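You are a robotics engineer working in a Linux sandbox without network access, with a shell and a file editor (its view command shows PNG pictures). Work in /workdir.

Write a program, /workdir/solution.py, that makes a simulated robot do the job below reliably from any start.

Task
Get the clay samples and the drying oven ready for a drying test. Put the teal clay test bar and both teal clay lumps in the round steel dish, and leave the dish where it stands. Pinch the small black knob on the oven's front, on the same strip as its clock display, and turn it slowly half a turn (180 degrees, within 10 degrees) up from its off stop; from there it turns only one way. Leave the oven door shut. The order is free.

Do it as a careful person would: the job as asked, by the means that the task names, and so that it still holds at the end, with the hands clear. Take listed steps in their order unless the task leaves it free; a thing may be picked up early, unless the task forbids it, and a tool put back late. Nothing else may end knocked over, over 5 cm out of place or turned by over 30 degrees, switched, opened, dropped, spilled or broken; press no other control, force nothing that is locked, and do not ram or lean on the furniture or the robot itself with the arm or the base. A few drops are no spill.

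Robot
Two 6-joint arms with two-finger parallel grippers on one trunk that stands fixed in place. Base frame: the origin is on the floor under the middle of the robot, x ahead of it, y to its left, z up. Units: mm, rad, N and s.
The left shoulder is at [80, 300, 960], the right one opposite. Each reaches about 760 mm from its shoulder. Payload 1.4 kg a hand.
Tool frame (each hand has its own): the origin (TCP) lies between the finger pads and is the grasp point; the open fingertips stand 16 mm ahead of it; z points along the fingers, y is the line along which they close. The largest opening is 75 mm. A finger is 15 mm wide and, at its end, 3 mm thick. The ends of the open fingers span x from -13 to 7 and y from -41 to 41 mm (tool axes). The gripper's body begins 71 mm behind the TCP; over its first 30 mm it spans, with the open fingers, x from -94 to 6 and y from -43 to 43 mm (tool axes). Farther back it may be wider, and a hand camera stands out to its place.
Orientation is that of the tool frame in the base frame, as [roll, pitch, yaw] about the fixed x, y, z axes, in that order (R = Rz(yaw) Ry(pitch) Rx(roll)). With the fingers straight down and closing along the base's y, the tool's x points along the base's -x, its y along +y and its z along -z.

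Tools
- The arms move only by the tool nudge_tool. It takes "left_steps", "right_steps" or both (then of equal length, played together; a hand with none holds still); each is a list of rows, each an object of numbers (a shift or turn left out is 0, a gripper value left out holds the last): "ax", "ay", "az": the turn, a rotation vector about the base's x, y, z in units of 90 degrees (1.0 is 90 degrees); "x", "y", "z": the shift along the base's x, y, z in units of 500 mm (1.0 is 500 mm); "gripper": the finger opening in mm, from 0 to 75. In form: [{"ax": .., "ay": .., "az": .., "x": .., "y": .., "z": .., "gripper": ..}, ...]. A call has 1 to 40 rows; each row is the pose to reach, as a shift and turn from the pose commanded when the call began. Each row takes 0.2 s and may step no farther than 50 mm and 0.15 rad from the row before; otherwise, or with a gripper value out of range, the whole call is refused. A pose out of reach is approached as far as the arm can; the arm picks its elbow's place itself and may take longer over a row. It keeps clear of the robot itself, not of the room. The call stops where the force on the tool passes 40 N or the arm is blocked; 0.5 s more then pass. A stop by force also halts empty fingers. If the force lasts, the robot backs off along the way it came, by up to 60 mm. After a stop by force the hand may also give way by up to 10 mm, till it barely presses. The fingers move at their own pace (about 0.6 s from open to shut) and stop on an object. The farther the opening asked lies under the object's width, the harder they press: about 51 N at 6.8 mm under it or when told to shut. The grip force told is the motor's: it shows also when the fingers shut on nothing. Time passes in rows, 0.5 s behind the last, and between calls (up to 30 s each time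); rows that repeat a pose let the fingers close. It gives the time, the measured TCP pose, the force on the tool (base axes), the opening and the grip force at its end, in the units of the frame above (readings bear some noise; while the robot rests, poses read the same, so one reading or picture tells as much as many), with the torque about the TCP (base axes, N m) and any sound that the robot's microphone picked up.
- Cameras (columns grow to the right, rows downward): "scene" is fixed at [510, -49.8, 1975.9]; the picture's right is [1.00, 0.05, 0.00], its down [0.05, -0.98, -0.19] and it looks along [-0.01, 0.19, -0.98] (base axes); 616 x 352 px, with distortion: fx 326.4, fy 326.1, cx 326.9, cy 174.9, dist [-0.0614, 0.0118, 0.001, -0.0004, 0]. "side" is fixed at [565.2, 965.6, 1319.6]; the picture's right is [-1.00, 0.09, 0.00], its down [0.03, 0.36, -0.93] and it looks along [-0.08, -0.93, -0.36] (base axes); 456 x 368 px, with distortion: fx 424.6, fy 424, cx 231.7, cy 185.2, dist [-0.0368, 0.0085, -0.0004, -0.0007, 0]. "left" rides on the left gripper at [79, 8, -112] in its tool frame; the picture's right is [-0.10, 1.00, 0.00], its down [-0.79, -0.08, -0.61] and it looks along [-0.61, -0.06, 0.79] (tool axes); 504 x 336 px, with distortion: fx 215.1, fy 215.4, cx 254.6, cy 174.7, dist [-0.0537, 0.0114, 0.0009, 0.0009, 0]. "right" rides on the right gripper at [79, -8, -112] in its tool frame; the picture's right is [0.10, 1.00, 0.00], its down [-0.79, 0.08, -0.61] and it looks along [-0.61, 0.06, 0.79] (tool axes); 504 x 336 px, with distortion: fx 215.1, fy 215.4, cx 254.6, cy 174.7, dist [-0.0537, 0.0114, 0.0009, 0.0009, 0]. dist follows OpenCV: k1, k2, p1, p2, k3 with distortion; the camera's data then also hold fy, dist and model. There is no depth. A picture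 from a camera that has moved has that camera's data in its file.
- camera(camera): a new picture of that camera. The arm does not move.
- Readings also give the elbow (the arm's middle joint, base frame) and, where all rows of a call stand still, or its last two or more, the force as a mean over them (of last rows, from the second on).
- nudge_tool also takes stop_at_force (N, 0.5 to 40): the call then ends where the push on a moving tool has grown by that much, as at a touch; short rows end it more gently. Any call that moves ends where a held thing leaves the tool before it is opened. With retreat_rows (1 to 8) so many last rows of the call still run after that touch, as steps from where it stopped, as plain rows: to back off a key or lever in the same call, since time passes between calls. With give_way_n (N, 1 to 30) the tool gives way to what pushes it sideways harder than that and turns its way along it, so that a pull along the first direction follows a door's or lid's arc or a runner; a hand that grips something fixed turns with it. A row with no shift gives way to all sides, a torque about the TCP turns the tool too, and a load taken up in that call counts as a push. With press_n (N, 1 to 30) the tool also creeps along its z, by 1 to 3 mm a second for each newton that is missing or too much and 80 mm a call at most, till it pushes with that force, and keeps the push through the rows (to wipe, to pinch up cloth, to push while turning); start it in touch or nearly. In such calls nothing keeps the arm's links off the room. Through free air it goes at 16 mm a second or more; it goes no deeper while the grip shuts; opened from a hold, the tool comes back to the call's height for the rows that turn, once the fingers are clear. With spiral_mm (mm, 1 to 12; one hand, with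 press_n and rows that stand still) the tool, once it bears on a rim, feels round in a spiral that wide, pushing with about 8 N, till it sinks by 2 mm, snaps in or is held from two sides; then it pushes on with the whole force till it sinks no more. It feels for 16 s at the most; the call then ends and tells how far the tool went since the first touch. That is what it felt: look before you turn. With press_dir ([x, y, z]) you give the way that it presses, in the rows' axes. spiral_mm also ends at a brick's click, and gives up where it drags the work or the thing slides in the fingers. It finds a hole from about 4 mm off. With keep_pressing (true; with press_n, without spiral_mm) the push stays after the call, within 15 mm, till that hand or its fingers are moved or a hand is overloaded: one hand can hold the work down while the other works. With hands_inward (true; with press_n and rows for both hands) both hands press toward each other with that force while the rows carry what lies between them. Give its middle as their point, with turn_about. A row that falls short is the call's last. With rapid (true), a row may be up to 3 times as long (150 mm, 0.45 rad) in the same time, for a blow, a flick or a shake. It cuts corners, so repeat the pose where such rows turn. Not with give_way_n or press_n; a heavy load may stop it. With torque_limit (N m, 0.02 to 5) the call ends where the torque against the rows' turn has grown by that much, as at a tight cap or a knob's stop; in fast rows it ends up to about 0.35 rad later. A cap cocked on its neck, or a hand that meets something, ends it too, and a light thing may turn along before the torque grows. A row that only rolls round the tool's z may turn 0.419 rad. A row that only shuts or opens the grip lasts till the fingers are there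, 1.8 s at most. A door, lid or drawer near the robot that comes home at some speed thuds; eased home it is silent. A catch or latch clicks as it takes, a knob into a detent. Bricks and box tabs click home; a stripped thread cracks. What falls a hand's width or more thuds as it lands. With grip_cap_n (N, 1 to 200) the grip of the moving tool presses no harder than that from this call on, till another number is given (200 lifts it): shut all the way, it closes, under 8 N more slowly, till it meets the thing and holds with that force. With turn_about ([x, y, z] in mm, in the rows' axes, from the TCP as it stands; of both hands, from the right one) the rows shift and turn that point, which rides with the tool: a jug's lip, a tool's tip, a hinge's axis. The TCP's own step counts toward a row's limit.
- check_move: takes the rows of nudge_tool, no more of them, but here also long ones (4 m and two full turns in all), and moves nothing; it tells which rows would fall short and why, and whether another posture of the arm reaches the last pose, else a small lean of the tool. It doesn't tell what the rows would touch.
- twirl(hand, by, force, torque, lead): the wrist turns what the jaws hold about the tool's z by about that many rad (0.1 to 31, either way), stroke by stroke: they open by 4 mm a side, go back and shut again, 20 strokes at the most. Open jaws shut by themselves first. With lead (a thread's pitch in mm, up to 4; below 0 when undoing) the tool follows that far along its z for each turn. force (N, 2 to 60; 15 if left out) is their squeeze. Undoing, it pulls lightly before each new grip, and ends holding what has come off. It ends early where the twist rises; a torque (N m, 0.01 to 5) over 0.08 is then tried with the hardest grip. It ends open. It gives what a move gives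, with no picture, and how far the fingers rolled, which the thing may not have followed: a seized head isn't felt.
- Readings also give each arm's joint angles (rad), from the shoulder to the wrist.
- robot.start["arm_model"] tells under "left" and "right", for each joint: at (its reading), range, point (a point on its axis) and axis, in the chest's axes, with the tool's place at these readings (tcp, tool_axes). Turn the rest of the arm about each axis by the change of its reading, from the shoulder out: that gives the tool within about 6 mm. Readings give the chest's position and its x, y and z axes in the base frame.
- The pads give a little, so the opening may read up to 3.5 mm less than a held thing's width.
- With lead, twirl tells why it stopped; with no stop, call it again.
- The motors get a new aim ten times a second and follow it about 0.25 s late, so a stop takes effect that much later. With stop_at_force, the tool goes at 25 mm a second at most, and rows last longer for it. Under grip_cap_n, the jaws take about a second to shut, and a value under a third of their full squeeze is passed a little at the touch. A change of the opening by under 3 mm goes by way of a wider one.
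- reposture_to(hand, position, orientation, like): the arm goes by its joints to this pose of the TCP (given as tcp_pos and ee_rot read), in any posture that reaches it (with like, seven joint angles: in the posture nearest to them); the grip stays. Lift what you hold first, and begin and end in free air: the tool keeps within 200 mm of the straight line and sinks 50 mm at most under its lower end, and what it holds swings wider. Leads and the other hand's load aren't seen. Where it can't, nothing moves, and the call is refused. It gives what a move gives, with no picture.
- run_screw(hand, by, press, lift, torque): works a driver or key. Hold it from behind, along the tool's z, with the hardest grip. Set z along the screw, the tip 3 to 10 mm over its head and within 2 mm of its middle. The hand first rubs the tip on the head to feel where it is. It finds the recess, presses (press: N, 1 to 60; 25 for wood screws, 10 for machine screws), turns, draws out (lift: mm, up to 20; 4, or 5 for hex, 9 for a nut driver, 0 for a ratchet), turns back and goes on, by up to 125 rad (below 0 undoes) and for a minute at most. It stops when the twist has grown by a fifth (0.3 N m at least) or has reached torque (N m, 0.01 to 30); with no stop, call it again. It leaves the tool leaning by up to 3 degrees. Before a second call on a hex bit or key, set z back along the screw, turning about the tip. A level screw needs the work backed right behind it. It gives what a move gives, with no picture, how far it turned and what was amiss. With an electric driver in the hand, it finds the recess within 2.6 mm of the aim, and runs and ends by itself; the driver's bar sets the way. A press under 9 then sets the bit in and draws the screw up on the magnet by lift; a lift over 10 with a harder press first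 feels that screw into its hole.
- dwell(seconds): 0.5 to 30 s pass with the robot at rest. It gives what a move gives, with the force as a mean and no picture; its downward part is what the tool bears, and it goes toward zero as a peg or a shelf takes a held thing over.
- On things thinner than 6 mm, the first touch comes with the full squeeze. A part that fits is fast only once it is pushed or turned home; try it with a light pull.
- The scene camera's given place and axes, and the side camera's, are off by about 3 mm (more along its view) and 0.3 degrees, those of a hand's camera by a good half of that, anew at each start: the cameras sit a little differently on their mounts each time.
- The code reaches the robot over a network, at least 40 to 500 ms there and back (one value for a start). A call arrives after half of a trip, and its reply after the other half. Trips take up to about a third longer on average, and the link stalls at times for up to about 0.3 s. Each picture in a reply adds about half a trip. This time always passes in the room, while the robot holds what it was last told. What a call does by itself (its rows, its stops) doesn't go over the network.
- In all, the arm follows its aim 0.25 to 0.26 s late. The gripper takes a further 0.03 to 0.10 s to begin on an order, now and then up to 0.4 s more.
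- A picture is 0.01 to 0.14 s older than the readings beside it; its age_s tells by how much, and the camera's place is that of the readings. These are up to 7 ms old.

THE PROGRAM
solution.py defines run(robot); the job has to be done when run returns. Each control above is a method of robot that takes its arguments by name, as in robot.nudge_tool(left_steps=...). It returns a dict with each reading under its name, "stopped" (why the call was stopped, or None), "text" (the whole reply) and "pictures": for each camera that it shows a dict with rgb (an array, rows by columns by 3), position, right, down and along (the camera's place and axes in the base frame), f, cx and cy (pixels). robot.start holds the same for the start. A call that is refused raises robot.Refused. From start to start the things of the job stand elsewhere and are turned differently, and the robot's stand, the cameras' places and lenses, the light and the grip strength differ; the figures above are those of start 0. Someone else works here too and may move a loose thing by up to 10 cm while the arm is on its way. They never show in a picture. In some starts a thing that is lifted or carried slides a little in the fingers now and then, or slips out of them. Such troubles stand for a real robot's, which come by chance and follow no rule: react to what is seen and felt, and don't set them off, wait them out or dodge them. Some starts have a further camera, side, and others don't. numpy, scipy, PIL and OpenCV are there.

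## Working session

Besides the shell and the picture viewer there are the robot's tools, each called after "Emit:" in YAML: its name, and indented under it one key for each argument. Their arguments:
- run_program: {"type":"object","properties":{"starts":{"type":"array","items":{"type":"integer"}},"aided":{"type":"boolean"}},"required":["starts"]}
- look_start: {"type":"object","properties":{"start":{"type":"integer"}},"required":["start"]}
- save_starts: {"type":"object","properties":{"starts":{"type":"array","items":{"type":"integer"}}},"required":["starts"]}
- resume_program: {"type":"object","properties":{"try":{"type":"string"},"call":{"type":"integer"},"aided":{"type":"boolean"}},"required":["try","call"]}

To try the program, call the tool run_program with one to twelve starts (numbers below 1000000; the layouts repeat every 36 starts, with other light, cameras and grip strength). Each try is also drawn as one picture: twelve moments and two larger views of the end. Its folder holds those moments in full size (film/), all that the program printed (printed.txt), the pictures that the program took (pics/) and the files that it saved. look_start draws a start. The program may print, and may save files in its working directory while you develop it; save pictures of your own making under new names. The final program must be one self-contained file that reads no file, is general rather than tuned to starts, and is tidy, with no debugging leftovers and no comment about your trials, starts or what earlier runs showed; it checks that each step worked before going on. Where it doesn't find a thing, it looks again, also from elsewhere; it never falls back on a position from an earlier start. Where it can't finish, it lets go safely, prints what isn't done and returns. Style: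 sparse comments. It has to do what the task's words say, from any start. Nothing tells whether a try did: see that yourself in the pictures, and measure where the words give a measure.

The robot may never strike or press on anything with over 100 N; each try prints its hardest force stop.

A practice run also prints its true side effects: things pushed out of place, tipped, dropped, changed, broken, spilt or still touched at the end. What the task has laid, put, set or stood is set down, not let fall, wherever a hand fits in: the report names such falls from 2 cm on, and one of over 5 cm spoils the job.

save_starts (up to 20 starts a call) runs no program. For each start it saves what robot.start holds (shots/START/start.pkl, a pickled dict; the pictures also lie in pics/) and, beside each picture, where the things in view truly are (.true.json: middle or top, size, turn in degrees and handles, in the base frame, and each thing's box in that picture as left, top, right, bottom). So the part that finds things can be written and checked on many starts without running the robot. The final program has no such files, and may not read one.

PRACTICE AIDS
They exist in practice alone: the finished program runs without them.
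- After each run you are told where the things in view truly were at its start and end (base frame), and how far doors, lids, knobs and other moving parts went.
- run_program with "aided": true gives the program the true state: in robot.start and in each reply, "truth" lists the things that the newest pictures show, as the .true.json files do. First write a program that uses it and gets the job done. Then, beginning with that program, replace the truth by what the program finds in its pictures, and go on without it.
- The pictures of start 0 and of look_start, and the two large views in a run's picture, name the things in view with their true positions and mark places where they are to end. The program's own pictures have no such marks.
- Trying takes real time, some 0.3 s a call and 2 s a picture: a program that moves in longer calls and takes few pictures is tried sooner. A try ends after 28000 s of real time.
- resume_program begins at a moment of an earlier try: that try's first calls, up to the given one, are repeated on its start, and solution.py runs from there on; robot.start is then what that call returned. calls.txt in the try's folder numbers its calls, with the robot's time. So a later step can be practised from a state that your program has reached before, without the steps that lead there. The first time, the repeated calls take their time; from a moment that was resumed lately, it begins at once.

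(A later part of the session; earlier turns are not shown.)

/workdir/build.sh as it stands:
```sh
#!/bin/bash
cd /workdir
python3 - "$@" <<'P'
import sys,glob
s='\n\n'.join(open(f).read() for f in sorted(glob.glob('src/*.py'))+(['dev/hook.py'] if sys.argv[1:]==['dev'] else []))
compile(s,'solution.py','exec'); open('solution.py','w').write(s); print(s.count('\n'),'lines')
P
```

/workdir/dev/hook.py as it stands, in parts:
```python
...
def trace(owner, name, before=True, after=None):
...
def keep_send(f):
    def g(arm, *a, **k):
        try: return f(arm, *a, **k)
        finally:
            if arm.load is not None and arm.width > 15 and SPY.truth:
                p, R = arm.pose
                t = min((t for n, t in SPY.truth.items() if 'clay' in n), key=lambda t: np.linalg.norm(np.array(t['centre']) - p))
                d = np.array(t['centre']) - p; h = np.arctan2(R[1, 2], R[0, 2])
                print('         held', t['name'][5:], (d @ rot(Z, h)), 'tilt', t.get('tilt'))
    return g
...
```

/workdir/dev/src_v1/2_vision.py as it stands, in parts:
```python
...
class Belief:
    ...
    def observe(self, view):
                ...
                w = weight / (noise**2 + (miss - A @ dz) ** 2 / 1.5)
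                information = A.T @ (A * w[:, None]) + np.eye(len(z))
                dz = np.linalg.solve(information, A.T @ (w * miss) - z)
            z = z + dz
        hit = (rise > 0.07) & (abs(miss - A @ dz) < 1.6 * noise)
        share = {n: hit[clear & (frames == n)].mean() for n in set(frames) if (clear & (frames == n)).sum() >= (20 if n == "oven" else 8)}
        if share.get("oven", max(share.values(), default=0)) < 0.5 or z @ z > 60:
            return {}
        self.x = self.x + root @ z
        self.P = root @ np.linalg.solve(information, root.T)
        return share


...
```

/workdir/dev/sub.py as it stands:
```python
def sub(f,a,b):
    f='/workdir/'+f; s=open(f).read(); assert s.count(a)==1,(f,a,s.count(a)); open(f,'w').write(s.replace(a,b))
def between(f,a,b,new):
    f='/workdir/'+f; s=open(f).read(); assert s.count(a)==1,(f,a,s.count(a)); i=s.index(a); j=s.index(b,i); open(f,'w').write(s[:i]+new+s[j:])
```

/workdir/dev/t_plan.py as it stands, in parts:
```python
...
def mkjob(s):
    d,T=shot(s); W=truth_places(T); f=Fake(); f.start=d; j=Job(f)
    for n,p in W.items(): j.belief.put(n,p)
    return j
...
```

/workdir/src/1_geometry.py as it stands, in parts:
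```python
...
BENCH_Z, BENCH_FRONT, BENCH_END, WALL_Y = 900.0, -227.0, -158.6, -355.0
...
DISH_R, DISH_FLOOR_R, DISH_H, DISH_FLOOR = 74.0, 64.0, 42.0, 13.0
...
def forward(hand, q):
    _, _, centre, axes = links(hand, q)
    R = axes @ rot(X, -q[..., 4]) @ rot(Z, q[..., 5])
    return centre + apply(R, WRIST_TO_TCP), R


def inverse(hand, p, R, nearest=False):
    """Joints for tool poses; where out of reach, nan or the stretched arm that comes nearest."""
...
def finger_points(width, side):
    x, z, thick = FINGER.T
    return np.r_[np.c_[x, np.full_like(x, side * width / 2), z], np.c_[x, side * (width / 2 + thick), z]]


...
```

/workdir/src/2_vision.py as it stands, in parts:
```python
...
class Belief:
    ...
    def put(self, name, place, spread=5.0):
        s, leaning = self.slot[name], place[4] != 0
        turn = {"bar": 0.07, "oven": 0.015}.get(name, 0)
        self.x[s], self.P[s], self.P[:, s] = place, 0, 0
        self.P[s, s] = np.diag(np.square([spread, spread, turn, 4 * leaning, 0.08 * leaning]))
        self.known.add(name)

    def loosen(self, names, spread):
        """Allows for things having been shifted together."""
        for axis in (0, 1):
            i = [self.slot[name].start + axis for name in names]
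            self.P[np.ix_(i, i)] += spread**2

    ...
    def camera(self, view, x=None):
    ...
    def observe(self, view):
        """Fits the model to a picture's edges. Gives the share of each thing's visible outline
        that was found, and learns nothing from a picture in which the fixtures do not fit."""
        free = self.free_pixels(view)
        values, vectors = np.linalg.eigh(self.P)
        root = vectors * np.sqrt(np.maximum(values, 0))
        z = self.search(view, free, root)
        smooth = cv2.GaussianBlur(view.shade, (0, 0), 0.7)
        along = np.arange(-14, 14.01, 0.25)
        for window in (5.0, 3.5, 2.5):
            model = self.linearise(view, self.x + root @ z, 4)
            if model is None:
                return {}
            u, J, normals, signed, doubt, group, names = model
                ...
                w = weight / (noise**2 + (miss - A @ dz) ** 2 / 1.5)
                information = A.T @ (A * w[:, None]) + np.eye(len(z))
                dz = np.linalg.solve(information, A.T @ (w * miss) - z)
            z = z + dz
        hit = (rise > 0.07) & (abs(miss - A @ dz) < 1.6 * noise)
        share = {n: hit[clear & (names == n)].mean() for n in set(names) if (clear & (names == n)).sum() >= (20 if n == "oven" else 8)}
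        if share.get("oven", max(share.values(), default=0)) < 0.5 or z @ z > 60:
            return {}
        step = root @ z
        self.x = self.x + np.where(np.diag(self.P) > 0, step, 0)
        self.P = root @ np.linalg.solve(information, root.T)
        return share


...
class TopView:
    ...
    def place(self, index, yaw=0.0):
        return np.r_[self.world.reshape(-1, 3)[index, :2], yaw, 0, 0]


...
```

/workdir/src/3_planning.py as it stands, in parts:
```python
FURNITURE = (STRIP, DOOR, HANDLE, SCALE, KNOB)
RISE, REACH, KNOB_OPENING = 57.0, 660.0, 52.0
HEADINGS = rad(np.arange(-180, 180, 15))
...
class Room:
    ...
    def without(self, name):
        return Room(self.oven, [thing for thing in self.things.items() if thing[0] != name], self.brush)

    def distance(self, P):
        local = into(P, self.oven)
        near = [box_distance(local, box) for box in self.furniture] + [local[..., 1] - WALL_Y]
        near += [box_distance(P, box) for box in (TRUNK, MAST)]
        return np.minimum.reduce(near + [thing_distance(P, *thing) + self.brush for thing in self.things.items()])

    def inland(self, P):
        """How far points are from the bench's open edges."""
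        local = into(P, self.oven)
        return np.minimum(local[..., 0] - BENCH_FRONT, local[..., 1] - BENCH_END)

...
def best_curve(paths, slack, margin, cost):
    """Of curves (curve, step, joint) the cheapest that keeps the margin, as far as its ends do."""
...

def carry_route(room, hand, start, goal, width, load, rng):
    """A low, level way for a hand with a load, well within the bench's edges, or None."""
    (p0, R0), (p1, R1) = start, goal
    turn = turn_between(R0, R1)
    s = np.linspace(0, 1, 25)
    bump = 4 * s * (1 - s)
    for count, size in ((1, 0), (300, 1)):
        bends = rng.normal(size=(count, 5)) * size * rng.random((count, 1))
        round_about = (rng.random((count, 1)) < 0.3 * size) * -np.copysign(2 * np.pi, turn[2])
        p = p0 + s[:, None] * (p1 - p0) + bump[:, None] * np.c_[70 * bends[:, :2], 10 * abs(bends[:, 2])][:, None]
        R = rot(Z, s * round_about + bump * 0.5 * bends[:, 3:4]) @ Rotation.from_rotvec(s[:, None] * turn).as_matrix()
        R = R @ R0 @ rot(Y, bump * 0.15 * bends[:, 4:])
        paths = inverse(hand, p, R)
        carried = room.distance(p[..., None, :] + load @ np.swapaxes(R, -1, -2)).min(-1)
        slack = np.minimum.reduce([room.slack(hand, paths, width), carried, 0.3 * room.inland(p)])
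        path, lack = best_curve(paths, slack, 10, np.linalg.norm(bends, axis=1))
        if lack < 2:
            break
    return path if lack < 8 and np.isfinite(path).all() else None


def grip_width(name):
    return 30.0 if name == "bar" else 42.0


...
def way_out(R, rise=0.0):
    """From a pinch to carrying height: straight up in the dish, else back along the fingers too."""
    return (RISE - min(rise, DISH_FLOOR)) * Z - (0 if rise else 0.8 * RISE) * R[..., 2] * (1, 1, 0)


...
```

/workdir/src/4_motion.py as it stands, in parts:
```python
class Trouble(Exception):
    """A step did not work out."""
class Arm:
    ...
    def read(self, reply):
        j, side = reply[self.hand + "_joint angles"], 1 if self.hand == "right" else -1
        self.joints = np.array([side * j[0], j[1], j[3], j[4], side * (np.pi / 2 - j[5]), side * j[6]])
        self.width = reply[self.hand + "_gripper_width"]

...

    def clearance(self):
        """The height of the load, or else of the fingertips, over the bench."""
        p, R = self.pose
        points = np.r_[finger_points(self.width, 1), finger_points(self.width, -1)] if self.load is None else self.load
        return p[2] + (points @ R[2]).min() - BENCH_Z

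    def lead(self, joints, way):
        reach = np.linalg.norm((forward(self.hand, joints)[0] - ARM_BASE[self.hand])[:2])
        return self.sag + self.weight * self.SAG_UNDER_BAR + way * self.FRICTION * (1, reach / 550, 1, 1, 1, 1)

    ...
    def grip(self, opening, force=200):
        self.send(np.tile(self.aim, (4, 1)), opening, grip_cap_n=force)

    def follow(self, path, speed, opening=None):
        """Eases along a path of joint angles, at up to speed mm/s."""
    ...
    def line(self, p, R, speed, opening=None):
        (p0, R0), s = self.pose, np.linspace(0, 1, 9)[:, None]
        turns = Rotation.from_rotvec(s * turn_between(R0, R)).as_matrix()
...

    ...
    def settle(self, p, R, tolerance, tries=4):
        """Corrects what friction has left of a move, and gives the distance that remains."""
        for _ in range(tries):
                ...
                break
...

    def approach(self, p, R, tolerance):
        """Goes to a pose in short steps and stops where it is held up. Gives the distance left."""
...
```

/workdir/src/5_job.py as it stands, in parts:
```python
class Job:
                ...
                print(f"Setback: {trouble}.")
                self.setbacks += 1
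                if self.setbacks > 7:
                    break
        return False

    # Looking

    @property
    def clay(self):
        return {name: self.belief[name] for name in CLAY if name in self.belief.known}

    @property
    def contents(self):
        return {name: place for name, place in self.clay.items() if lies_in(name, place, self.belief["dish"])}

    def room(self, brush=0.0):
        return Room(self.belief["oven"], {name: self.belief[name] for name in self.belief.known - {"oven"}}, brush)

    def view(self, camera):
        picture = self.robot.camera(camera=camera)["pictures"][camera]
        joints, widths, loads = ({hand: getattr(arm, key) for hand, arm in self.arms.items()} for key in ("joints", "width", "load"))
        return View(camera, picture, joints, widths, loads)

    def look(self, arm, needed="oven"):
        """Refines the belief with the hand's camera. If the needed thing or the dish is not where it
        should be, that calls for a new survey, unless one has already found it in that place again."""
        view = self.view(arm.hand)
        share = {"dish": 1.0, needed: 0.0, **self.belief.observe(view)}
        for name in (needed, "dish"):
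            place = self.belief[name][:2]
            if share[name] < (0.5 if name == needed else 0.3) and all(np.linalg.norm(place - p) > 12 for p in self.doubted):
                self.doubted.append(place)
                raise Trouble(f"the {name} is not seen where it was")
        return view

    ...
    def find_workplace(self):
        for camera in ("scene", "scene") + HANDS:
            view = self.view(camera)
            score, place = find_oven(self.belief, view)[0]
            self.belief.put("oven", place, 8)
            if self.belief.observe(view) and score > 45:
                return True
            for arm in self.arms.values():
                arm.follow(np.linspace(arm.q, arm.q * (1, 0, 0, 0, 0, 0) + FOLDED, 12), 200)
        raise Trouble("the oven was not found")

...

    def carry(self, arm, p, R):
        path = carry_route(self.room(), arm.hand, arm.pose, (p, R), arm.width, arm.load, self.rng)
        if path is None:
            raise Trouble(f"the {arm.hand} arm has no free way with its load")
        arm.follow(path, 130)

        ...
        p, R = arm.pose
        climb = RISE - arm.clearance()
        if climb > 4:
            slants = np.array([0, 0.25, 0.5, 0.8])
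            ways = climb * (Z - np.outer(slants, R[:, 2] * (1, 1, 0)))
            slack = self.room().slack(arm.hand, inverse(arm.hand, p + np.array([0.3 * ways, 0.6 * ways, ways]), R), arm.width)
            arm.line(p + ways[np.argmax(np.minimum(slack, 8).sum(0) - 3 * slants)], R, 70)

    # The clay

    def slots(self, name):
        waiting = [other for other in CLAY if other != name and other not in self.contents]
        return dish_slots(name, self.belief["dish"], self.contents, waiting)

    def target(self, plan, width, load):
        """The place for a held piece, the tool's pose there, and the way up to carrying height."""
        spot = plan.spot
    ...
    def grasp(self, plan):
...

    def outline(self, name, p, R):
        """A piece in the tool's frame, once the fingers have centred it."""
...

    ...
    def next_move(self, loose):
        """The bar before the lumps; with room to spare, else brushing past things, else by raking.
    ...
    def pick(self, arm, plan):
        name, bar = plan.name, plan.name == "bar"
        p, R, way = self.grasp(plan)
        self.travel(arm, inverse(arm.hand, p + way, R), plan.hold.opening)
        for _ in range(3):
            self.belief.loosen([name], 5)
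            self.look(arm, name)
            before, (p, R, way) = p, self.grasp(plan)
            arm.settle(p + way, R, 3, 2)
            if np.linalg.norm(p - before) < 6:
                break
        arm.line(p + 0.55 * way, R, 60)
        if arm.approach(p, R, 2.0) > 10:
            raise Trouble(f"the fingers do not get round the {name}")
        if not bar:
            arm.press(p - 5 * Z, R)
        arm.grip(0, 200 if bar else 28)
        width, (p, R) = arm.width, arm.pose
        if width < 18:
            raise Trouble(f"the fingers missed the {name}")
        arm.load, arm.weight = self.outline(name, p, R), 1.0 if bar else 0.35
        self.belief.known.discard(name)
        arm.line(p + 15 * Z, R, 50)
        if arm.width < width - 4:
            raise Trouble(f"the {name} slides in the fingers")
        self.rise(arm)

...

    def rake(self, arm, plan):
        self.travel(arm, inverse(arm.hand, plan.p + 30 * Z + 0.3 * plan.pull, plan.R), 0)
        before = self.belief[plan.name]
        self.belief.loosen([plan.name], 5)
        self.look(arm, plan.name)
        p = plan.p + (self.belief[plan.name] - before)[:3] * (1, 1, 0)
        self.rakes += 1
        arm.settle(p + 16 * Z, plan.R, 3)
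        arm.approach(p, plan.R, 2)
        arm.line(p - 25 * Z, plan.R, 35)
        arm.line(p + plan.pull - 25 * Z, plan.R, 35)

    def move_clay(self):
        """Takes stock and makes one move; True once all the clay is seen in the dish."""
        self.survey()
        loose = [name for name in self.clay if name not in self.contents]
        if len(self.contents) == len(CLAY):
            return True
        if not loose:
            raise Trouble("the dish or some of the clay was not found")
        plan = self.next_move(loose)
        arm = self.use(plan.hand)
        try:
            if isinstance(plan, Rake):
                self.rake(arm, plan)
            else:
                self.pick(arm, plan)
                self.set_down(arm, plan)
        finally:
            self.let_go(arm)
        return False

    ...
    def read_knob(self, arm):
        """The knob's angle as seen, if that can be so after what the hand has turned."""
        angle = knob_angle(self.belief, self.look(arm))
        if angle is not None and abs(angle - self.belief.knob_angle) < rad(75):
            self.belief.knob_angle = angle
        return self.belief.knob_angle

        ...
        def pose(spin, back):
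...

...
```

```bash
cd /workdir && python3 - <<'E'
import sys; sys.path.insert(0,'dev')
from sub import *
sub('src/3_planning.py','RISE, REACH, KNOB_OPENING = 57.0, 660.0, 52.0','RISE, SKIM, REACH, KNOB_OPENING = 57.0, 14.0, 660.0, 52.0')
sub('src/3_planning.py','''def carry_route(room, hand, start, goal, width, load, rng):
    """A low, level way for a hand with a load, well within the bench's edges, or None."""''','''def carry_slack(room, hand, p, R, width, load):
    carried = room.distance(p[..., None, :] + load @ np.swapaxes(R, -1, -2)).min(-1)
    return np.minimum.reduce([room.slack(hand, inverse(hand, p, R), width), carried, 0.3 * room.inland(p)])


def carry_route(room, hand, start, goal, width, load, rng):
    """A level way for a hand with a load, well within the bench's edges, or None."""''')
between('src/3_planning.py','''        paths = inverse(hand, p, R)
        carried''','def grip_width','''        slack = carry_slack(room, hand, p, R, width, load)
        path, lack = best_curve(inverse(hand, p, R), slack, 10, np.linalg.norm(bends, axis=1))
        if lack < 2:
            break
    return path if lack < 8 and np.isfinite(path).all() else None


def skim(room, hand, path, width, load):
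    """Lowers a load's way to just over the bench where there is room: what slips there cannot roll far."""
    p, R = forward(hand, np.linspace(path[:-1], path[1:], 3, axis=1).reshape(-1, 6))
    way, depths = way_out(R), np.linspace(0, 1 - SKIM / RISE, 8)[:, None]
    slack = carry_slack(room, hand, p - depths[..., None] * way, R, width, load)
    outside = np.linalg.norm(p[:, :2] - room.things["dish"][:2], axis=1) > DISH_R
    depth = (depths * np.cumprod(slack >= np.minimum(slack[0], 11), 0) * outside).max(0)
    along = np.cumsum(0.5 + np.linalg.norm(np.diff(p, axis=0, prepend=p[:1]), axis=1))
    depth = (depth + abs(along[:, None] - along) / 45).min(1)
    return inverse(hand, p - depth[:, None] * way, R, nearest=True)


''')
between('src/4_motion.py','    def clearance(self):','    def lead(','''    @property
    def front(self):
        """The outline of the load, or else of the fingers."""
        p, R = self.pose
        fingers = np.r_[finger_points(self.width, 1), finger_points(self.width, -1)]
        return p + (fingers if self.load is None else self.load) @ R.T

''')
between('src/5_job.py','    def carry(self','    # The clay','''    def top(self, arm):
        """The nearby pose in which the fingers or their load are higher than the dish's rim."""
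        (p, R), front = arm.pose, arm.front
        over_dish = np.linalg.norm(front[:, :2] - self.belief["dish"][:2], axis=1).min() < DISH_R
        part = max(1 - (front[:, 2].min() - BENCH_Z) / RISE, 0)
        return p + part * (RISE * Z if over_dish else way_out(R)), R

    def carry(self, arm, goal):
        room = self.room()
        path = carry_route(room, arm.hand, self.top(arm), goal, arm.width, arm.load, self.rng)
        if path is None:
            raise Trouble(f"the {arm.hand} arm has no free way with its load")
        arm.follow(np.vstack([arm.q, skim(room, arm.hand, path, arm.width, arm.load)]), 130)

''')
between('src/5_job.py','        arm.line(p + 15 * Z, R, 50)','    def rake(','''        arm.line(p + SKIM * Z, R, 50)
        if arm.width < width - 4:
            raise Trouble(f"the {name} slides in the fingers")

    def set_down(self, arm, plan):
        """Sets the held piece down in its new place, or else takes it back to above its old one."""
        origin = self.top(arm)
        try:
            self.look("scene")
            for _ in range(3):
                spot, p, R, way = self.target(plan, arm.width + 2, arm.load)
                self.carry(arm, (p + way, R))
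                if plan.spot is None:
                    before = self.belief["dish"]
                    self.belief.loosen(["dish", *self.contents], 10)
                    self.look(arm.hand, "dish")
                    shift = self.belief["dish"] - before
                    if np.linalg.norm(shift) > 8:
                        continue
                    spot, p = spot + shift, p + shift[:3]
                    arm.settle(p + way, R, 2.5)
                arm.approach(p, R, 2.5)
                if arm.pose[0][2] < p[2] + 14 + 6 * self.setbacks:
                    arm.load = None
                    self.belief.put(plan.name, spot)
                    return
            raise Trouble(f"the {plan.name} cannot be set down")
        except Trouble:
            if arm.load is not None:
                self.carry(arm, origin)
            raise

    def let_go(self, arm):
        """Lowers what the hand still holds until it rests, then opens and rises."""
        if arm.load is not None:
            p, R = arm.pose
            with suppress(Trouble):
                arm.approach(p + (BENCH_Z - arm.front[:, 2].min()) * Z, R, 3)
        arm.load, arm.weight = None, 0.0
        arm.grip(arm.width + 10)
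        arm.line(*self.top(arm), 70)

''')
s=open('src/5_job.py').read()
s=s.replace('def look(self, arm, needed="oven"):','def look(self, camera, needed="oven"):').replace("Refines the belief with the hand's camera.","Refines the belief with a picture.").replace('''        view = self.view(arm.hand)
        share = {"dish"''','''        view = self.view(camera)
        share = {"dish"''').replace('self.look(arm,','self.look(arm.hand,').replace('self.look(arm)','self.look(arm.hand)')
s=s.replace('''        if not loose:
            raise Trouble(''','''        if not loose:
            self.setbacks += 2
            raise Trouble(''')
open('src/5_job.py','w').write(s)
sub('src/2_vision.py','''        s, leaning = self.slot[name], place[4] != 0''','''        s, leaning = self.slot[name], abs(place[4]) > 0.01''')
sub('src/2_vision.py','''        self.x[s], self.P[s], self.P[:, s] = place, 0, 0
''','''        self.x[s], self.P[s], self.P[:, s] = place, 0, 0
''')
E
grep -n "2.5    2.8\|dish:" runs/015_start30/trace.txt | grep -o "dish:\[[^]]*\]" | sort | uniq -c | sort -rn | head -40 | tail -30
```

```text
      1 dish:[ 692.2 -223.2    0.     1.2    0.4]
      1 dish:[ 692.  -226.7   -0.    -0.2   -0.5]
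      1 dish:[ 691.8 -224.     0.    -3.9    2.9]
      1 dish:[ 691.5 -224.1   -0.     1.     0.4]
      1 dish:[ 691.4 -225.3    0.     0.7    1.7]
      1 dish:[ 691.3 -223.4   -0.     0.7    1.8]
      1 dish:[ 690.9 -226.4   -0.     1.     1.2]
      1 dish:[ 690.6 -224.8   -0.    -0.3   -0.3]
      1 dish:[ 690.5 -227.2    0.     0.     0. ]
      1 dish:[ 690.4 -223.9    0.     1.     1.8]
      1 dish:[ 690.4 -223.7   -0.     0.8    0.3]
      1 dish:[ 690.3 -225.8    0.    -0.    -0. ]
      1 dish:[ 690.2 -225.8    0.     0.    -0. ]
      1 dish:[ 690.2 -225.8    0.     0.     0. ]
      1 dish:[ 690.2 -225.6    0.    -0.    -0. ]
      1 dish:[ 690.2 -224.2    0.    -2.5    2.8]
      1 dish:[ 689.9 -225.7    0.     0.     0. ]
      1 dish:[ 689.8 -225.8   -0.     0.8    0.5]
      1 dish:[ 689.7 -223.6    0.     0.     0. ]
      1 dish:[ 689.4 -225.5    0.     0.4    1.2]
      1 dish:[ 689.3 -224.9   -0.    -0.    -0. ]
      1 dish:[ 689.2 -224.     0.     1.6    1.7]
      1 dish:[ 689.2 -223.7   -0.    -0.2   -0.4]
      1 dish:[ 688.8 -224.1    0.     1.7    1.7]
      1 dish:[ 688.7 -224.8   -0.     0.    -0. ]
      1 dish:[ 688.7 -224.8    0.    -0.     0. ]
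      1 dish:[ 687.7 -223.1   -0.    -2.5    3.8]
      1 dish:[ 687.  -226.7    0.     0.9   -0.2]
      1 dish:[ 686.9 -225.4   -0.    -0.2   -0. ]
      1 dish:[ 686.9 -224.4    0.     1.1    0.6]
```

```bash
cd /workdir && python3 - <<'E'
import sys; sys.path.insert(0,'dev')
from sub import *
sub('src/2_vision.py','root = vectors * np.sqrt(np.maximum(values, 0))','root = vectors * np.sqrt(np.maximum(values, 0)) * (np.diag(self.P) > 0)[:, None]')
sub('src/2_vision.py','''        step = root @ z
        self.x = self.x + np.where(np.diag(self.P) > 0, step, 0)
''','''        self.x = self.x + root @ z
''')
sub('dev/hook.py',"'tilt', t.get('tilt'))","'tilt', t.get('tilt'), 'z', t['centre'][2])")
E
cat > dev/t_skim.py <<'E'
from t_plan import *
for s in (list(map(int,sys.argv[1:])) or range(36)):
    j=mkjob(s); b=j.belief
    for it in range(8):
        loose=[n for n in j.clay if n not in j.contents]
        if not loose: break
        pl=j.next_move(loose)
        if isinstance(pl,Rake): break
        n=pl.name; r=j.room().without(n); p,R,way=j.grasp(pl); w=grip_width(n); load=j.outline(n,p,R)
        spot,e,eR,ew=j.target(pl,w,load); path=carry_route(r,pl.hand,(p+way,R),(e+ew,eR),w,load,j.rng); t=time.time(); q=skim(r,pl.hand,path,w,load); t=time.time()-t
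        P,RR=forward(pl.hand,q); h=(P[:,None]+load@RR.transpose(0,2,1))[...,2].min(1)-900; d=np.r_[0,np.cumsum(np.linalg.norm(np.diff(P[:,:2],axis=0),axis=1))]
        out=np.linalg.norm(P[:,:2]-b['dish'][:2],axis=1)>74; ds=np.diff(d,prepend=0)
        print(s,n[0],pl.hand[0],'len %3.0f high-outside %3.0f inland %3.0f'%(d[-1],ds[out&(h>28)].sum(),np.min(r.inland(P)[out&(h>28)],initial=999)),np.interp(np.linspace(0,d[-1],16),d,h).round().astype(int))
        b.put(n,spot)
E
cd dev; python3 t_skim.py 0 1 2 3 4 5 7 8 14 16 18 28
```

```text
0 b l len 256 high-outside  57 inland 131 [14 26 26 20 22 20 14 14 38 57 57 57 57 57 57 57]
0 s l len 481 high-outside  68 inland  95 [15 15 15 15 15 15 15 15 15 15 33 58 58 58 58 58]
0 f l len 221 high-outside  50 inland 110 [15 15 15 15 15 15 15 15 15 17 46 58 58 58 58 58]
1 b l len 172 high-outside  48 inland 102 [14 14 14 14 14 22 34 46 57 57 57 57 57 57 57 57]
1 s l len 315 high-outside  60 inland  52 [15 15 15 15 15 15 15 15 33 56 58 58 58 58 58 58]
1 f l len 230 high-outside  51 inland 104 [15 15 15 15 15 15 15 15 15 15 22 48 58 58 58 58]
2 b l len 301 high-outside 103 inland 125 [40 33 27 21 15 15 15 15 16 45 58 58 58 58 58 58]
2 f l len 472 high-outside  63 inland  77 [15 15 15 15 15 15 15 15 15 15 15 25 58 58 58 58]
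2 s l len 494 high-outside 174 inland  94 [21 34 58 56 33 16 16 16 16 16 16 51 59 59 58 58]
3 b r len 185 high-outside  50 inland  70 [14 14 14 14 14 15 27 39 52 57 57 57 57 57 57 57]
3 f l len 483 high-outside  45 inland  78 [15 15 15 23 27 18 15 15 15 15 17 49 58 58 58 58]
3 s l len 181 high-outside   0 inland 999 [15 15 15 15 15 15 15 15 15 15 15 15 15 15 15 15]
3 s r len 197 high-outside  58 inland  62 [15 15 22 36 50 58 58 58 58 58 58 58 58 58 58 58]
4 b r len 270 high-outside  47 inland  54 [14 14 14 14 14 14 14 17 38 57 57 57 57 57 57 57]
4 f l len 262 high-outside   0 inland 999 [15 15 15 15 15 15 15 15 15 15 15 15 15 15 15 15]
4 f r len 215 high-outside  49 inland  81 [15 15 15 15 15 15 15 15 17 32 46 58 58 58 58 58]
4 s l len 214 high-outside   0 inland 999 [15 15 15 15 15 15 15 15 15 15 15 15 15 15 15 15]
4 s r len 135 high-outside  58 inland  52 [15 15 15 15 16 26 36 47 58 58 58 58 58 58 58 58]
5 b r len 176 high-outside  54 inland  88 [14 14 14 14 14 21 37 53 57 57 57 57 57 57 57 57]
5 f r len 307 high-outside  58 inland  88 [15 15 15 15 15 15 15 29 48 58 58 58 58 58 58 58]
5 s l len 337 high-outside  47 inland 100 [15 15 15 15 15 15 15 15 15 15 15 21 23 54 58 58]
7 b l len 249 high-outside  23 inland 122 [14 19 19 32 28 14 14 14 14 14 14 14 14 14 14 14]
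7 b r len 149 high-outside  64 inland  60 [23 40 57 57 57 57 57 57 57 57 57 57 57 57 57 57]
7 f l len 295 high-outside  52 inland  90 [15 15 15 15 15 15 15 15 15 15 15 31 53 58 58 58]
7 s l len 232 high-outside   0 inland 999 [15 15 15 15 15 15 15 15 15 15 15 15 15 15 15 15]
7 s r len 215 high-outside  56 inland 107 [15 15 15 15 15 15 15 15 30 50 58 58 58 58 58 58]
8 b l len  65 high-outside   0 inland 999 [14 14 14 14 14 14 14 14 14 14 14 14 14 14 14 14]
8 b r len 148 high-outside  63 inland  71 [14 14 17 37 52 57 57 57 57 57 57 57 57 57 57 57]
8 f l len  98 high-outside   0 inland 999 [15 15 15 15 15 15 15 15 15 15 15 15 15 15 15 15]
8 f r len 246 high-outside  62 inland  85 [15 15 15 15 15 18 33 48 58 58 58 58 58 58 58 58]
8 s l len 347 high-outside   0 inland 999 [15 15 15 15 15 15 15 15 15 15 15 15 15 15 15 15]
8 s r len 220 high-outside  58 inland  95 [15 15 15 20 36 53 58 58 58 58 58 58 58 58 58 58]
14 b r len 227 high-outside  50 inland  87 [14 14 14 14 14 14 14 15 31 48 57 57 57 57 57 57]
14 f r len 297 high-outside  57 inland 124 [15 15 15 15 15 15 16 36 58 58 58 58 58 58 58 58]
14 s r len 367 high-outside 101 inland 126 [15 15 15 15 15 15 18 36 46 46 58 58 58 58 58 58]
16 b r len 215 high-outside  70 inland  71 [14 14 14 14 14 14 43 57 57 57 57 57 57 57 57 57]
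16 s r len 403 high-outside  67 inland  85 [15 16 16 16 17 17 17 17 18 17 30 54 60 59 59 58]
16 f r len 405 high-outside  52 inland 153 [15 15 15 15 15 15 15 15 15 27 52 58 58 58 58 58]
18 b l len  91 high-outside   0 inland 999 [20 14 14 14 14 14 14 14 14 14 14 14 14 14 14 14]
18 b r len 145 high-outside  60 inland  67 [14 14 16 32 48 57 57 57 57 57 57 57 57 57 57 57]
18 f l len 106 high-outside   0 inland 999 [15 15 15 15 15 15 15 15 15 15 15 15 15 15 15 15]
18 f r len 219 high-outside  60 inland  75 [15 15 15 18 34 49 58 58 58 58 58 58 58 58 58 58]
18 s l len 242 high-outside   0 inland 999 [15 15 15 15 15 15 15 15 15 15 15 15 15 15 15 15]
18 s r len 208 high-outside  72 inland  63 [15 15 15 15 26 40 53 58 58 58 58 58 58 58 58 58]
28 b r len 166 high-outside  51 inland 116 [20 19 14 15 27 40 51 57 57 57 57 57 57 57 57 57]
28 f r len 192 high-outside  45 inland  89 [15 15 15 15 15 15 15 15 27 42 52 58 58 58 58 58]
28 s l len 137 high-outside   0 inland 999 [15 15 15 15 15 15 15 15 15 15 15 15 15 15 15 15]
28 s r len 315 high-outside  61 inland  87 [15 15 15 15 15 15 15 25 45 58 58 58 58 58 58 58]
```

```bash
cd /workdir && ./build.sh dev && cat > dev/summ.py <<'E'
import sys,os,re,pickle,numpy as np
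for run in sorted(os.listdir('/workdir/runs'),key=lambda r:(r[:3],int(r[9:]))):
    if not any(run.startswith(a) for a in sys.argv[1:]): continue
    t=open(f'/workdir/runs/{run}/trace.txt').read()
    print(run,'picks',len(re.findall(r'^#\d+ t\d+ pick',t,re.M)),'rakes',len(re.findall(r'^#\d+ t\d+ rake',t,re.M)),'recall',t.count('RECALLED'),t.strip().split('\n')[-1])
    L=t.split('\n')
    for i,l in enumerate(L):
        if l.startswith(('Setback','Not done','Traceback')): print('     line',i,l[:150])
E
```

```text
1592 lines
```

Emit:
run_program:
  starts: [30,3,16,17,18,24,1,4,11,13,15,19]
  aided: true

```text
start 30: the program ran to its end; ended at 456 s after 259 calls; force stops 0; side effects: none; picture: runs/016_start30/film.png
truly, at the start (base frame, mm): clay test bar middle [735.0, 87.0, 912.0], turned 87.0 degrees; steel parts dish middle [689.0, -224.0, 921.0], turned -168.0 degrees; clay lump middle [661.0, 87.0, 909.0], turned -123.0 degrees; clay lump middle [675.0, 246.0, 910.0], turned 148.0 degrees; drying oven heat dial middle [754.0, -240.0, 972.0], turned to 0.0 degrees (shut 0.0, open 270.0)
truly, at the end (base frame, mm): clay test bar middle [692.0, -212.0, 926.0], turned 165.0 degrees; steel parts dish middle [688.0, -225.0, 921.0], turned -166.0 degrees; clay lump middle [664.0, -250.0, 923.0], turned -99.0 degrees; clay lump middle [694.0, -255.0, 925.0], turned 172.0 degrees; drying oven heat dial middle [754.0, -240.0, 972.0], turned to 179.4 degrees (shut 0.0, open 270.0)
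truly, parts that move: drying oven heat dial turns from 0 (shut) to 270 (open) degrees: 0 at the start, 0 to 179.4 on the way, 179.4 at the end; bench scale tare button slides from 0 (shut) to 2 (open) mm: -0 at the start, -0 to -0 on the way, -0 at the end; drying oven door turns from 0 (shut) to 110 (open) degrees: 0 at the start, 0 to 0 on the way, 0 at the end

start 3: the program ran to its end; ended at 327 s after 173 calls; force stops 0; side effects: none; picture: runs/016_start3/film.png
truly, at the start (base frame, mm): clay test bar middle [583.0, 104.0, 912.0], turned -157.0 degrees; steel parts dish middle [581.0, -92.0, 921.0], turned -20.0 degrees; clay lump middle [655.0, 350.0, 909.0], turned 9.0 degrees; clay lump middle [667.0, 223.0, 910.0], turned 109.0 degrees; drying oven heat dial middle [704.0, -190.0, 972.0], turned to 0.0 degrees (shut 0.0, open 270.0); bench scale tare button middle [776.0, 470.0, 964.0], slid to -0.0 (shut 0.0, open 2.0)
truly, at the end (base frame, mm): clay test bar middle [585.0, -105.0, 926.0], turned -151.0 degrees; steel parts dish middle [580.0, -92.0, 921.0], turned -21.0 degrees; clay lump middle [591.0, -55.0, 923.0], turned -38.0 degrees; clay lump middle [559.0, -79.0, 924.0], turned 85.0 degrees; drying oven heat dial middle [704.0, -190.0, 972.0], turned to 180.0 degrees (shut 0.0, open 270.0); bench scale tare button middle [776.0, 470.0, 964.0], slid to -0.0 (shut 0.0, open 2.0)
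truly, parts that move: drying oven heat dial turns from 0 (shut) to 270 (open) degrees: 0 at the start, 0 to 180 on the way, 180 at the end; bench scale tare button slides from 0 (shut) to 2 (open) mm: -0 at the start, -0 to -0 on the way, -0 at the end; drying oven door turns from 0 (shut) to 110 (open) degrees: 0 at the start, 0 to 0 on the way, 0 at the end

start 16: the program ran to its end; ended at 246 s after 162 calls; force stops 0; side effects: none; picture: runs/016_start16/film.png
truly, at the start (base frame, mm): clay test bar middle [527.0, -204.0, 912.0], turned 168.0 degrees; steel parts dish middle [639.0, -382.0, 921.0], turned 74.0 degrees; clay lump middle [681.0, -18.0, 909.0], turned 153.0 degrees; clay lump middle [598.0, 0.0, 910.0], turned -17.0 degrees; drying oven heat dial middle [704.0, -340.0, 972.0], turned to 0.0 degrees (shut 0.0, open 270.0); bench scale tare button middle [776.0, 320.0, 964.0], slid to -0.0 (shut 0.0, open 2.0)
truly, at the end (base frame, mm): clay test bar middle [647.0, -373.0, 926.0], turned 155.0 degrees; steel parts dish middle [638.0, -386.0, 921.0], turned 77.0 degrees; clay lump middle [654.0, -426.0, 923.0], turned 130.0 degrees; clay lump middle [613.0, -409.0, 924.0], turned -13.0 degrees; drying oven heat dial middle [704.0, -340.0, 972.0], turned to 180.4 degrees (shut 0.0, open 270.0); drying oven door middle [721.0, -183.0, 1255.0], turned to 0.0 degrees (shut 0.0, open 110.0); bench scale tare button middle [776.0, 320.0, 964.0], slid to -0.0 (shut 0.0, open 2.0)
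truly, parts that move: drying oven heat dial turns from 0 (shut) to 270 (open) degrees: 0 at the start, 0 to 180.4 on the way, 180.4 at the end; bench scale tare button slides from 0 (shut) to 2 (open) mm: -0 at the start, -0 to -0 on the way, -0 at the end; drying oven door turns from 0 (shut) to 110 (open) degrees: 0 at the start, 0 to 0 on the way, 0 at the end

start 17: the program ran to its end; ended at 341 s after 200 calls; force stops 0; side effects: none; picture: runs/016_start17/film.png
truly, at the start (base frame, mm): clay test bar middle [566.0, 156.0, 912.0], turned -102.0 degrees; steel parts dish middle [648.0, -78.0, 921.0], turned 69.0 degrees; clay lump middle [699.0, 209.0, 909.0], turned -30.0 degrees; clay lump middle [662.0, 319.0, 910.0], turned -110.0 degrees; drying oven heat dial middle [754.0, -240.0, 972.0], turned to 0.0 degrees (shut 0.0, open 270.0)
truly, at the end (base frame, mm): clay test bar middle [663.0, -86.0, 926.0], turned -114.0 degrees; steel parts dish middle [645.0, -77.0, 921.0], turned 71.0 degrees; clay lump middle [615.0, -96.0, 923.0], turned -26.0 degrees; clay lump middle [625.0, -51.0, 924.0], turned -158.0 degrees; drying oven heat dial middle [754.0, -240.0, 972.0], turned to 180.1 degrees (shut 0.0, open 270.0)
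truly, parts that move: drying oven heat dial turns from 0 (shut) to 270 (open) degrees: 0 at the start, 0 to 180.1 on the way, 180.1 at the end; drying oven door turns from 0 (shut) to 110 (open) degrees: 0 at the start, 0 to 0 on the way, 0 at the end; bench scale tare button slides from 0 (shut) to 2 (open) mm: -0 at the start, -0 to -0 on the way, -0 at the end

start 18: the program ran to its end; ended at 322 s after 215 calls; force stops 0; side effects: none; picture: runs/016_start18/film.png
truly, at the start (base frame, mm): clay test bar middle [713.0, 22.0, 912.0], turned -7.0 degrees; steel parts dish middle [671.0, -113.0, 921.0], turned 116.0 degrees; clay lump middle [601.0, 164.0, 909.0], turned -26.0 degrees; clay lump middle [618.0, 306.0, 910.0], turned -125.0 degrees; drying oven heat dial middle [754.0, -240.0, 972.0], turned to 0.0 degrees (shut 0.0, open 270.0)
truly, at the end (base frame, mm): clay test bar middle [668.0, -92.0, 926.0], turned -1.0 degrees; steel parts dish middle [668.0, -113.0, 921.0], turned 120.0 degrees; clay lump middle [645.0, -144.0, 923.0], turned -24.0 degrees; clay lump middle [689.0, -138.0, 924.0], turned -152.0 degrees; drying oven heat dial middle [754.0, -240.0, 972.0], turned to 179.7 degrees (shut 0.0, open 270.0)
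truly, parts that move: drying oven heat dial turns from 0 (shut) to 270 (open) degrees: 0 at the start, 0 to 179.7 on the way, 179.7 at the end; bench scale tare button slides from 0 (shut) to 2 (open) mm: -0 at the start, -0 to -0 on the way, -0 at the end; drying oven door turns from 0 (shut) to 110 (open) degrees: 0 at the start, 0 to 0 on the way, 0 at the end

start 24: the program ran to its end; ended at 315 s after 188 calls; force stops 0; side effects: none; picture: runs/016_start24/film.png
truly, at the start (base frame, mm): clay test bar middle [673.0, -1.0, 912.0], turned -150.0 degrees; steel parts dish middle [684.0, -216.0, 921.0], turned 75.0 degrees; clay lump middle [565.0, 168.0, 909.0], turned -31.0 degrees; clay lump middle [662.0, 250.0, 910.0], turned -44.0 degrees; drying oven heat dial middle [754.0, -240.0, 972.0], turned to 0.0 degrees (shut 0.0, open 270.0)
truly, at the end (base frame, mm): clay test bar middle [690.0, -230.0, 926.0], turned -155.0 degrees; steel parts dish middle [682.0, -212.0, 921.0], turned 71.0 degrees; clay lump middle [651.0, -185.0, 923.0], turned -109.0 degrees; clay lump middle [684.0, -178.0, 924.0], turned -60.0 degrees; drying oven heat dial middle [754.0, -240.0, 972.0], turned to 179.8 degrees (shut 0.0, open 270.0)
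truly, parts that move: drying oven heat dial turns from 0 (shut) to 270 (open) degrees: 0 at the start, 0 to 179.8 on the way, 179.8 at the end; drying oven door turns from 0 (shut) to 110 (open) degrees: 0 at the start, 0 to 0 on the way, 0 at the end; bench scale tare button slides from 0 (shut) to 2 (open) mm: -0 at the start, -0 to -0 on the way, -0 at the end

start 1: the program ran to its end; ended at 280 s after 179 calls; force stops 0; side effects: none; picture: runs/016_start1/film.png
truly, at the start (base frame, mm): clay test bar middle [646.0, 100.0, 912.0], turned -179.0 degrees; steel parts dish middle [584.0, -72.0, 921.0], turned 19.0 degrees; clay lump middle [641.0, 193.0, 909.0], turned 32.0 degrees; clay lump middle [565.0, 203.0, 910.0], turned 156.0 degrees; drying oven heat dial middle [704.0, -190.0, 972.0], turned to 0.0 degrees (shut 0.0, open 270.0); bench scale tare button middle [776.0, 470.0, 964.0], slid to -0.0 (shut 0.0, open 2.0)
truly, at the end (base frame, mm): clay test bar middle [590.0, -54.0, 926.0], turned 163.0 degrees; steel parts dish middle [583.0, -71.0, 921.0], turned 21.0 degrees; clay lump middle [611.0, -100.0, 923.0], turned -3.0 degrees; clay lump middle [554.0, -95.0, 924.0], turned -168.0 degrees; drying oven heat dial middle [704.0, -190.0, 972.0], turned to 179.3 degrees (shut 0.0, open 270.0); bench scale tare button middle [776.0, 470.0, 964.0], slid to -0.0 (shut 0.0, open 2.0)
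truly, parts that move: drying oven heat dial turns from 0 (shut) to 270 (open) degrees: 0 at the start, 0 to 179.3 on the way, 179.3 at the end; bench scale tare button slides from 0 (shut) to 2 (open) mm: -0 at the start, -0 to -0 on the way, -0 at the end; drying oven door turns from 0 (shut) to 110 (open) degrees: 0 at the start, 0 to 0 on the way, 0 at the end

start 4: the program ran to its end; ended at 329 s after 177 calls; force stops 0; side effects: none; picture: runs/016_start4/film.png
truly, at the start (base frame, mm): clay test bar middle [538.0, 26.0, 912.0], turned 9.0 degrees; steel parts dish middle [575.0, -222.0, 921.0], turned 8.0 degrees; clay lump middle [646.0, 281.0, 909.0], turned 76.0 degrees; clay lump middle [653.0, 147.0, 910.0], turned 129.0 degrees; drying oven heat dial middle [704.0, -190.0, 972.0], turned to 0.0 degrees (shut 0.0, open 270.0); bench scale tare button middle [776.0, 470.0, 964.0], slid to -0.0 (shut 0.0, open 2.0)
truly, at the end (base frame, mm): clay test bar middle [575.0, -242.0, 926.0], turned -3.0 degrees; steel parts dish middle [575.0, -221.0, 921.0], turned 9.0 degrees; clay lump middle [588.0, -184.0, 923.0], turned 96.0 degrees; clay lump middle [545.0, -196.0, 924.0], turned 28.0 degrees; drying oven heat dial middle [704.0, -190.0, 972.0], turned to 179.3 degrees (shut 0.0, open 270.0); bench scale tare button middle [776.0, 470.0, 964.0], slid to -0.0 (shut 0.0, open 2.0)
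truly, parts that move: drying oven heat dial turns from 0 (shut) to 270 (open) degrees: 0 at the start, 0 to 179.3 on the way, 179.3 at the end; bench scale tare button slides from 0 (shut) to 2 (open) mm: -0 at the start, -0 to -0 on the way, -0 at the end; drying oven door turns from 0 (shut) to 110 (open) degrees: 0 at the start, 0 to 0 on the way, 0 at the end

start 11: the program ran to its end; ended at 409 s after 272 calls; force stops 0; side effects: none; picture: runs/016_start11/film.png
truly, at the start (base frame, mm): clay test bar middle [563.0, 131.0, 912.0], turned -55.0 degrees; steel parts dish middle [561.0, -162.0, 921.0], turned -72.0 degrees; clay lump middle [542.0, 237.0, 909.0], turned 95.0 degrees; clay lump middle [673.0, 333.0, 910.0], turned 78.0 degrees; drying oven heat dial middle [704.0, -290.0, 972.0], turned to 0.0 degrees (shut 0.0, open 270.0); bench scale tare button middle [776.0, 370.0, 964.0], slid to -0.0 (shut 0.0, open 2.0)
truly, at the end (base frame, mm): clay test bar middle [558.0, -183.0, 926.0], turned -3.0 degrees; steel parts dish middle [560.0, -163.0, 921.0], turned -73.0 degrees; clay lump middle [554.0, -139.0, 923.0], turned 67.0 degrees; clay lump middle [522.0, -151.0, 932.0], turned 13.0 degrees; drying oven heat dial middle [704.0, -290.0, 972.0], turned to 180.1 degrees (shut 0.0, open 270.0); bench scale tare button middle [776.0, 370.0, 964.0], slid to -0.0 (shut 0.0, open 2.0); drying oven door middle [721.0, -133.0, 1255.0], turned to 0.0 degrees (shut 0.0, open 110.0)
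truly, parts that move: drying oven heat dial turns from 0 (shut) to 270 (open) degrees: 0 at the start, 0 to 180.1 on the way, 180.1 at the end; bench scale tare button slides from 0 (shut) to 2 (open) mm: -0 at the start, -0 to -0 on the way, -0 at the end; drying oven door turns from 0 (shut) to 110 (open) degrees: 0 at the start, 0 to 0 on the way, 0 at the end

start 13: the program ran to its end; ended at 73 s after 67 calls; force stops 0; side effects: dish is still touched; picture: runs/016_start13/film.png
truly, at the start (base frame, mm): clay test bar middle [567.0, 109.0, 912.0], turned 178.0 degrees; steel parts dish middle [574.0, -164.0, 921.0], turned 150.0 degrees; clay lump middle [604.0, 29.0, 909.0], turned -29.0 degrees; clay lump middle [683.0, 295.0, 910.0], turned 130.0 degrees; drying oven heat dial middle [704.0, -240.0, 972.0], turned to 0.0 degrees (shut 0.0, open 270.0); bench scale tare button middle [776.0, 420.0, 964.0], slid to -0.0 (shut 0.0, open 2.0)
truly, at the end (base frame, mm): clay test bar middle [570.0, -149.0, 926.0], turned -180.0 degrees; steel parts dish middle [574.0, -164.0, 921.0], turned 150.0 degrees; clay lump middle [604.0, 29.0, 909.0], turned -29.0 degrees; clay lump middle [683.0, 295.0, 910.0], turned 130.0 degrees; drying oven heat dial middle [704.0, -240.0, 972.0], turned to 0.0 degrees (shut 0.0, open 270.0); drying oven door middle [721.0, -83.0, 1255.0], turned to 0.0 degrees (shut 0.0, open 110.0); bench scale tare button middle [776.0, 420.0, 964.0], slid to -0.0 (shut 0.0, open 2.0)
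truly, parts that move: drying oven heat dial turns from 0 (shut) to 270 (open) degrees: 0 at the start, 0 to 0 on the way, 0 at the end; bench scale tare button slides from 0 (shut) to 2 (open) mm: -0 at the start, -0 to -0 on the way, -0 at the end; drying oven door turns from 0 (shut) to 110 (open) degrees: 0 at the start, 0 to 0 on the way, 0 at the end

start 15: the program ran to its end; ended at 240 s after 157 calls; force stops 0; side effects: none; picture: runs/016_start15/film.png
truly, at the start (base frame, mm): clay test bar middle [591.0, 152.0, 912.0], turned -149.0 degrees; steel parts dish middle [596.0, -76.0, 921.0], turned -112.0 degrees; clay lump middle [585.0, 290.0, 909.0], turned -122.0 degrees; clay lump middle [587.0, 498.0, 910.0], turned 142.0 degrees; drying oven heat dial middle [704.0, -190.0, 972.0], turned to 0.0 degrees (shut 0.0, open 270.0); bench scale tare button middle [776.0, 470.0, 964.0], slid to -0.0 (shut 0.0, open 2.0)
truly, at the end (base frame, mm): clay test bar middle [577.0, -84.0, 926.0], turned 131.0 degrees; steel parts dish middle [593.0, -71.0, 921.0], turned -118.0 degrees; clay lump middle [619.0, -44.0, 923.0], turned -171.0 degrees; clay lump middle [634.0, -88.0, 925.0], turned 16.0 degrees; drying oven heat dial middle [704.0, -190.0, 972.0], turned to 179.9 degrees (shut 0.0, open 270.0); bench scale tare button middle [776.0, 470.0, 964.0], slid to -0.0 (shut 0.0, open 2.0)
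truly, parts that move: drying oven heat dial turns from 0 (shut) to 270 (open) degrees: 0 at the start, 0 to 179.9 on the way, 179.9 at the end; bench scale tare button slides from 0 (shut) to 2 (open) mm: -0 at the start, -0 to -0 on the way, -0 at the end; drying oven door turns from 0 (shut) to 110 (open) degrees: 0 at the start, 0 to 0 on the way, 0 at the end

start 19: the program ran to its end; ended at 402 s after 230 calls; force stops 0; side effects: none; picture: runs/016_start19/film.png
truly, at the start (base frame, mm): clay test bar middle [604.0, 129.0, 912.0], turned 26.0 degrees; steel parts dish middle [668.0, -82.0, 921.0], turned 126.0 degrees; clay lump middle [650.0, 241.0, 909.0], turned 39.0 degrees; clay lump middle [553.0, 319.0, 910.0], turned -51.0 degrees; drying oven heat dial middle [754.0, -290.0, 972.0], turned to 0.0 degrees (shut 0.0, open 270.0); bench scale tare button middle [826.0, 370.0, 964.0], slid to -0.0 (shut 0.0, open 2.0)
truly, at the end (base frame, mm): clay test bar middle [665.0, -76.0, 926.0], turned 31.0 degrees; steel parts dish middle [667.0, -82.0, 921.0], turned 124.0 degrees; clay lump middle [674.0, -122.0, 923.0], turned 22.0 degrees; clay lump middle [628.0, -58.0, 924.0], turned -91.0 degrees; drying oven heat dial middle [754.0, -290.0, 972.0], turned to 179.7 degrees (shut 0.0, open 270.0)
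truly, parts that move: drying oven heat dial turns from 0 (shut) to 270 (open) degrees: 0 at the start, 0 to 179.7 on the way, 179.7 at the end; bench scale tare button slides from 0 (shut) to 2 (open) mm: -0 at the start, -0 to -0 on the way, -0 at the end; drying oven door turns from 0 (shut) to 110 (open) degrees: 0 at the start, 0 to 0 on the way, 0 at the end
```

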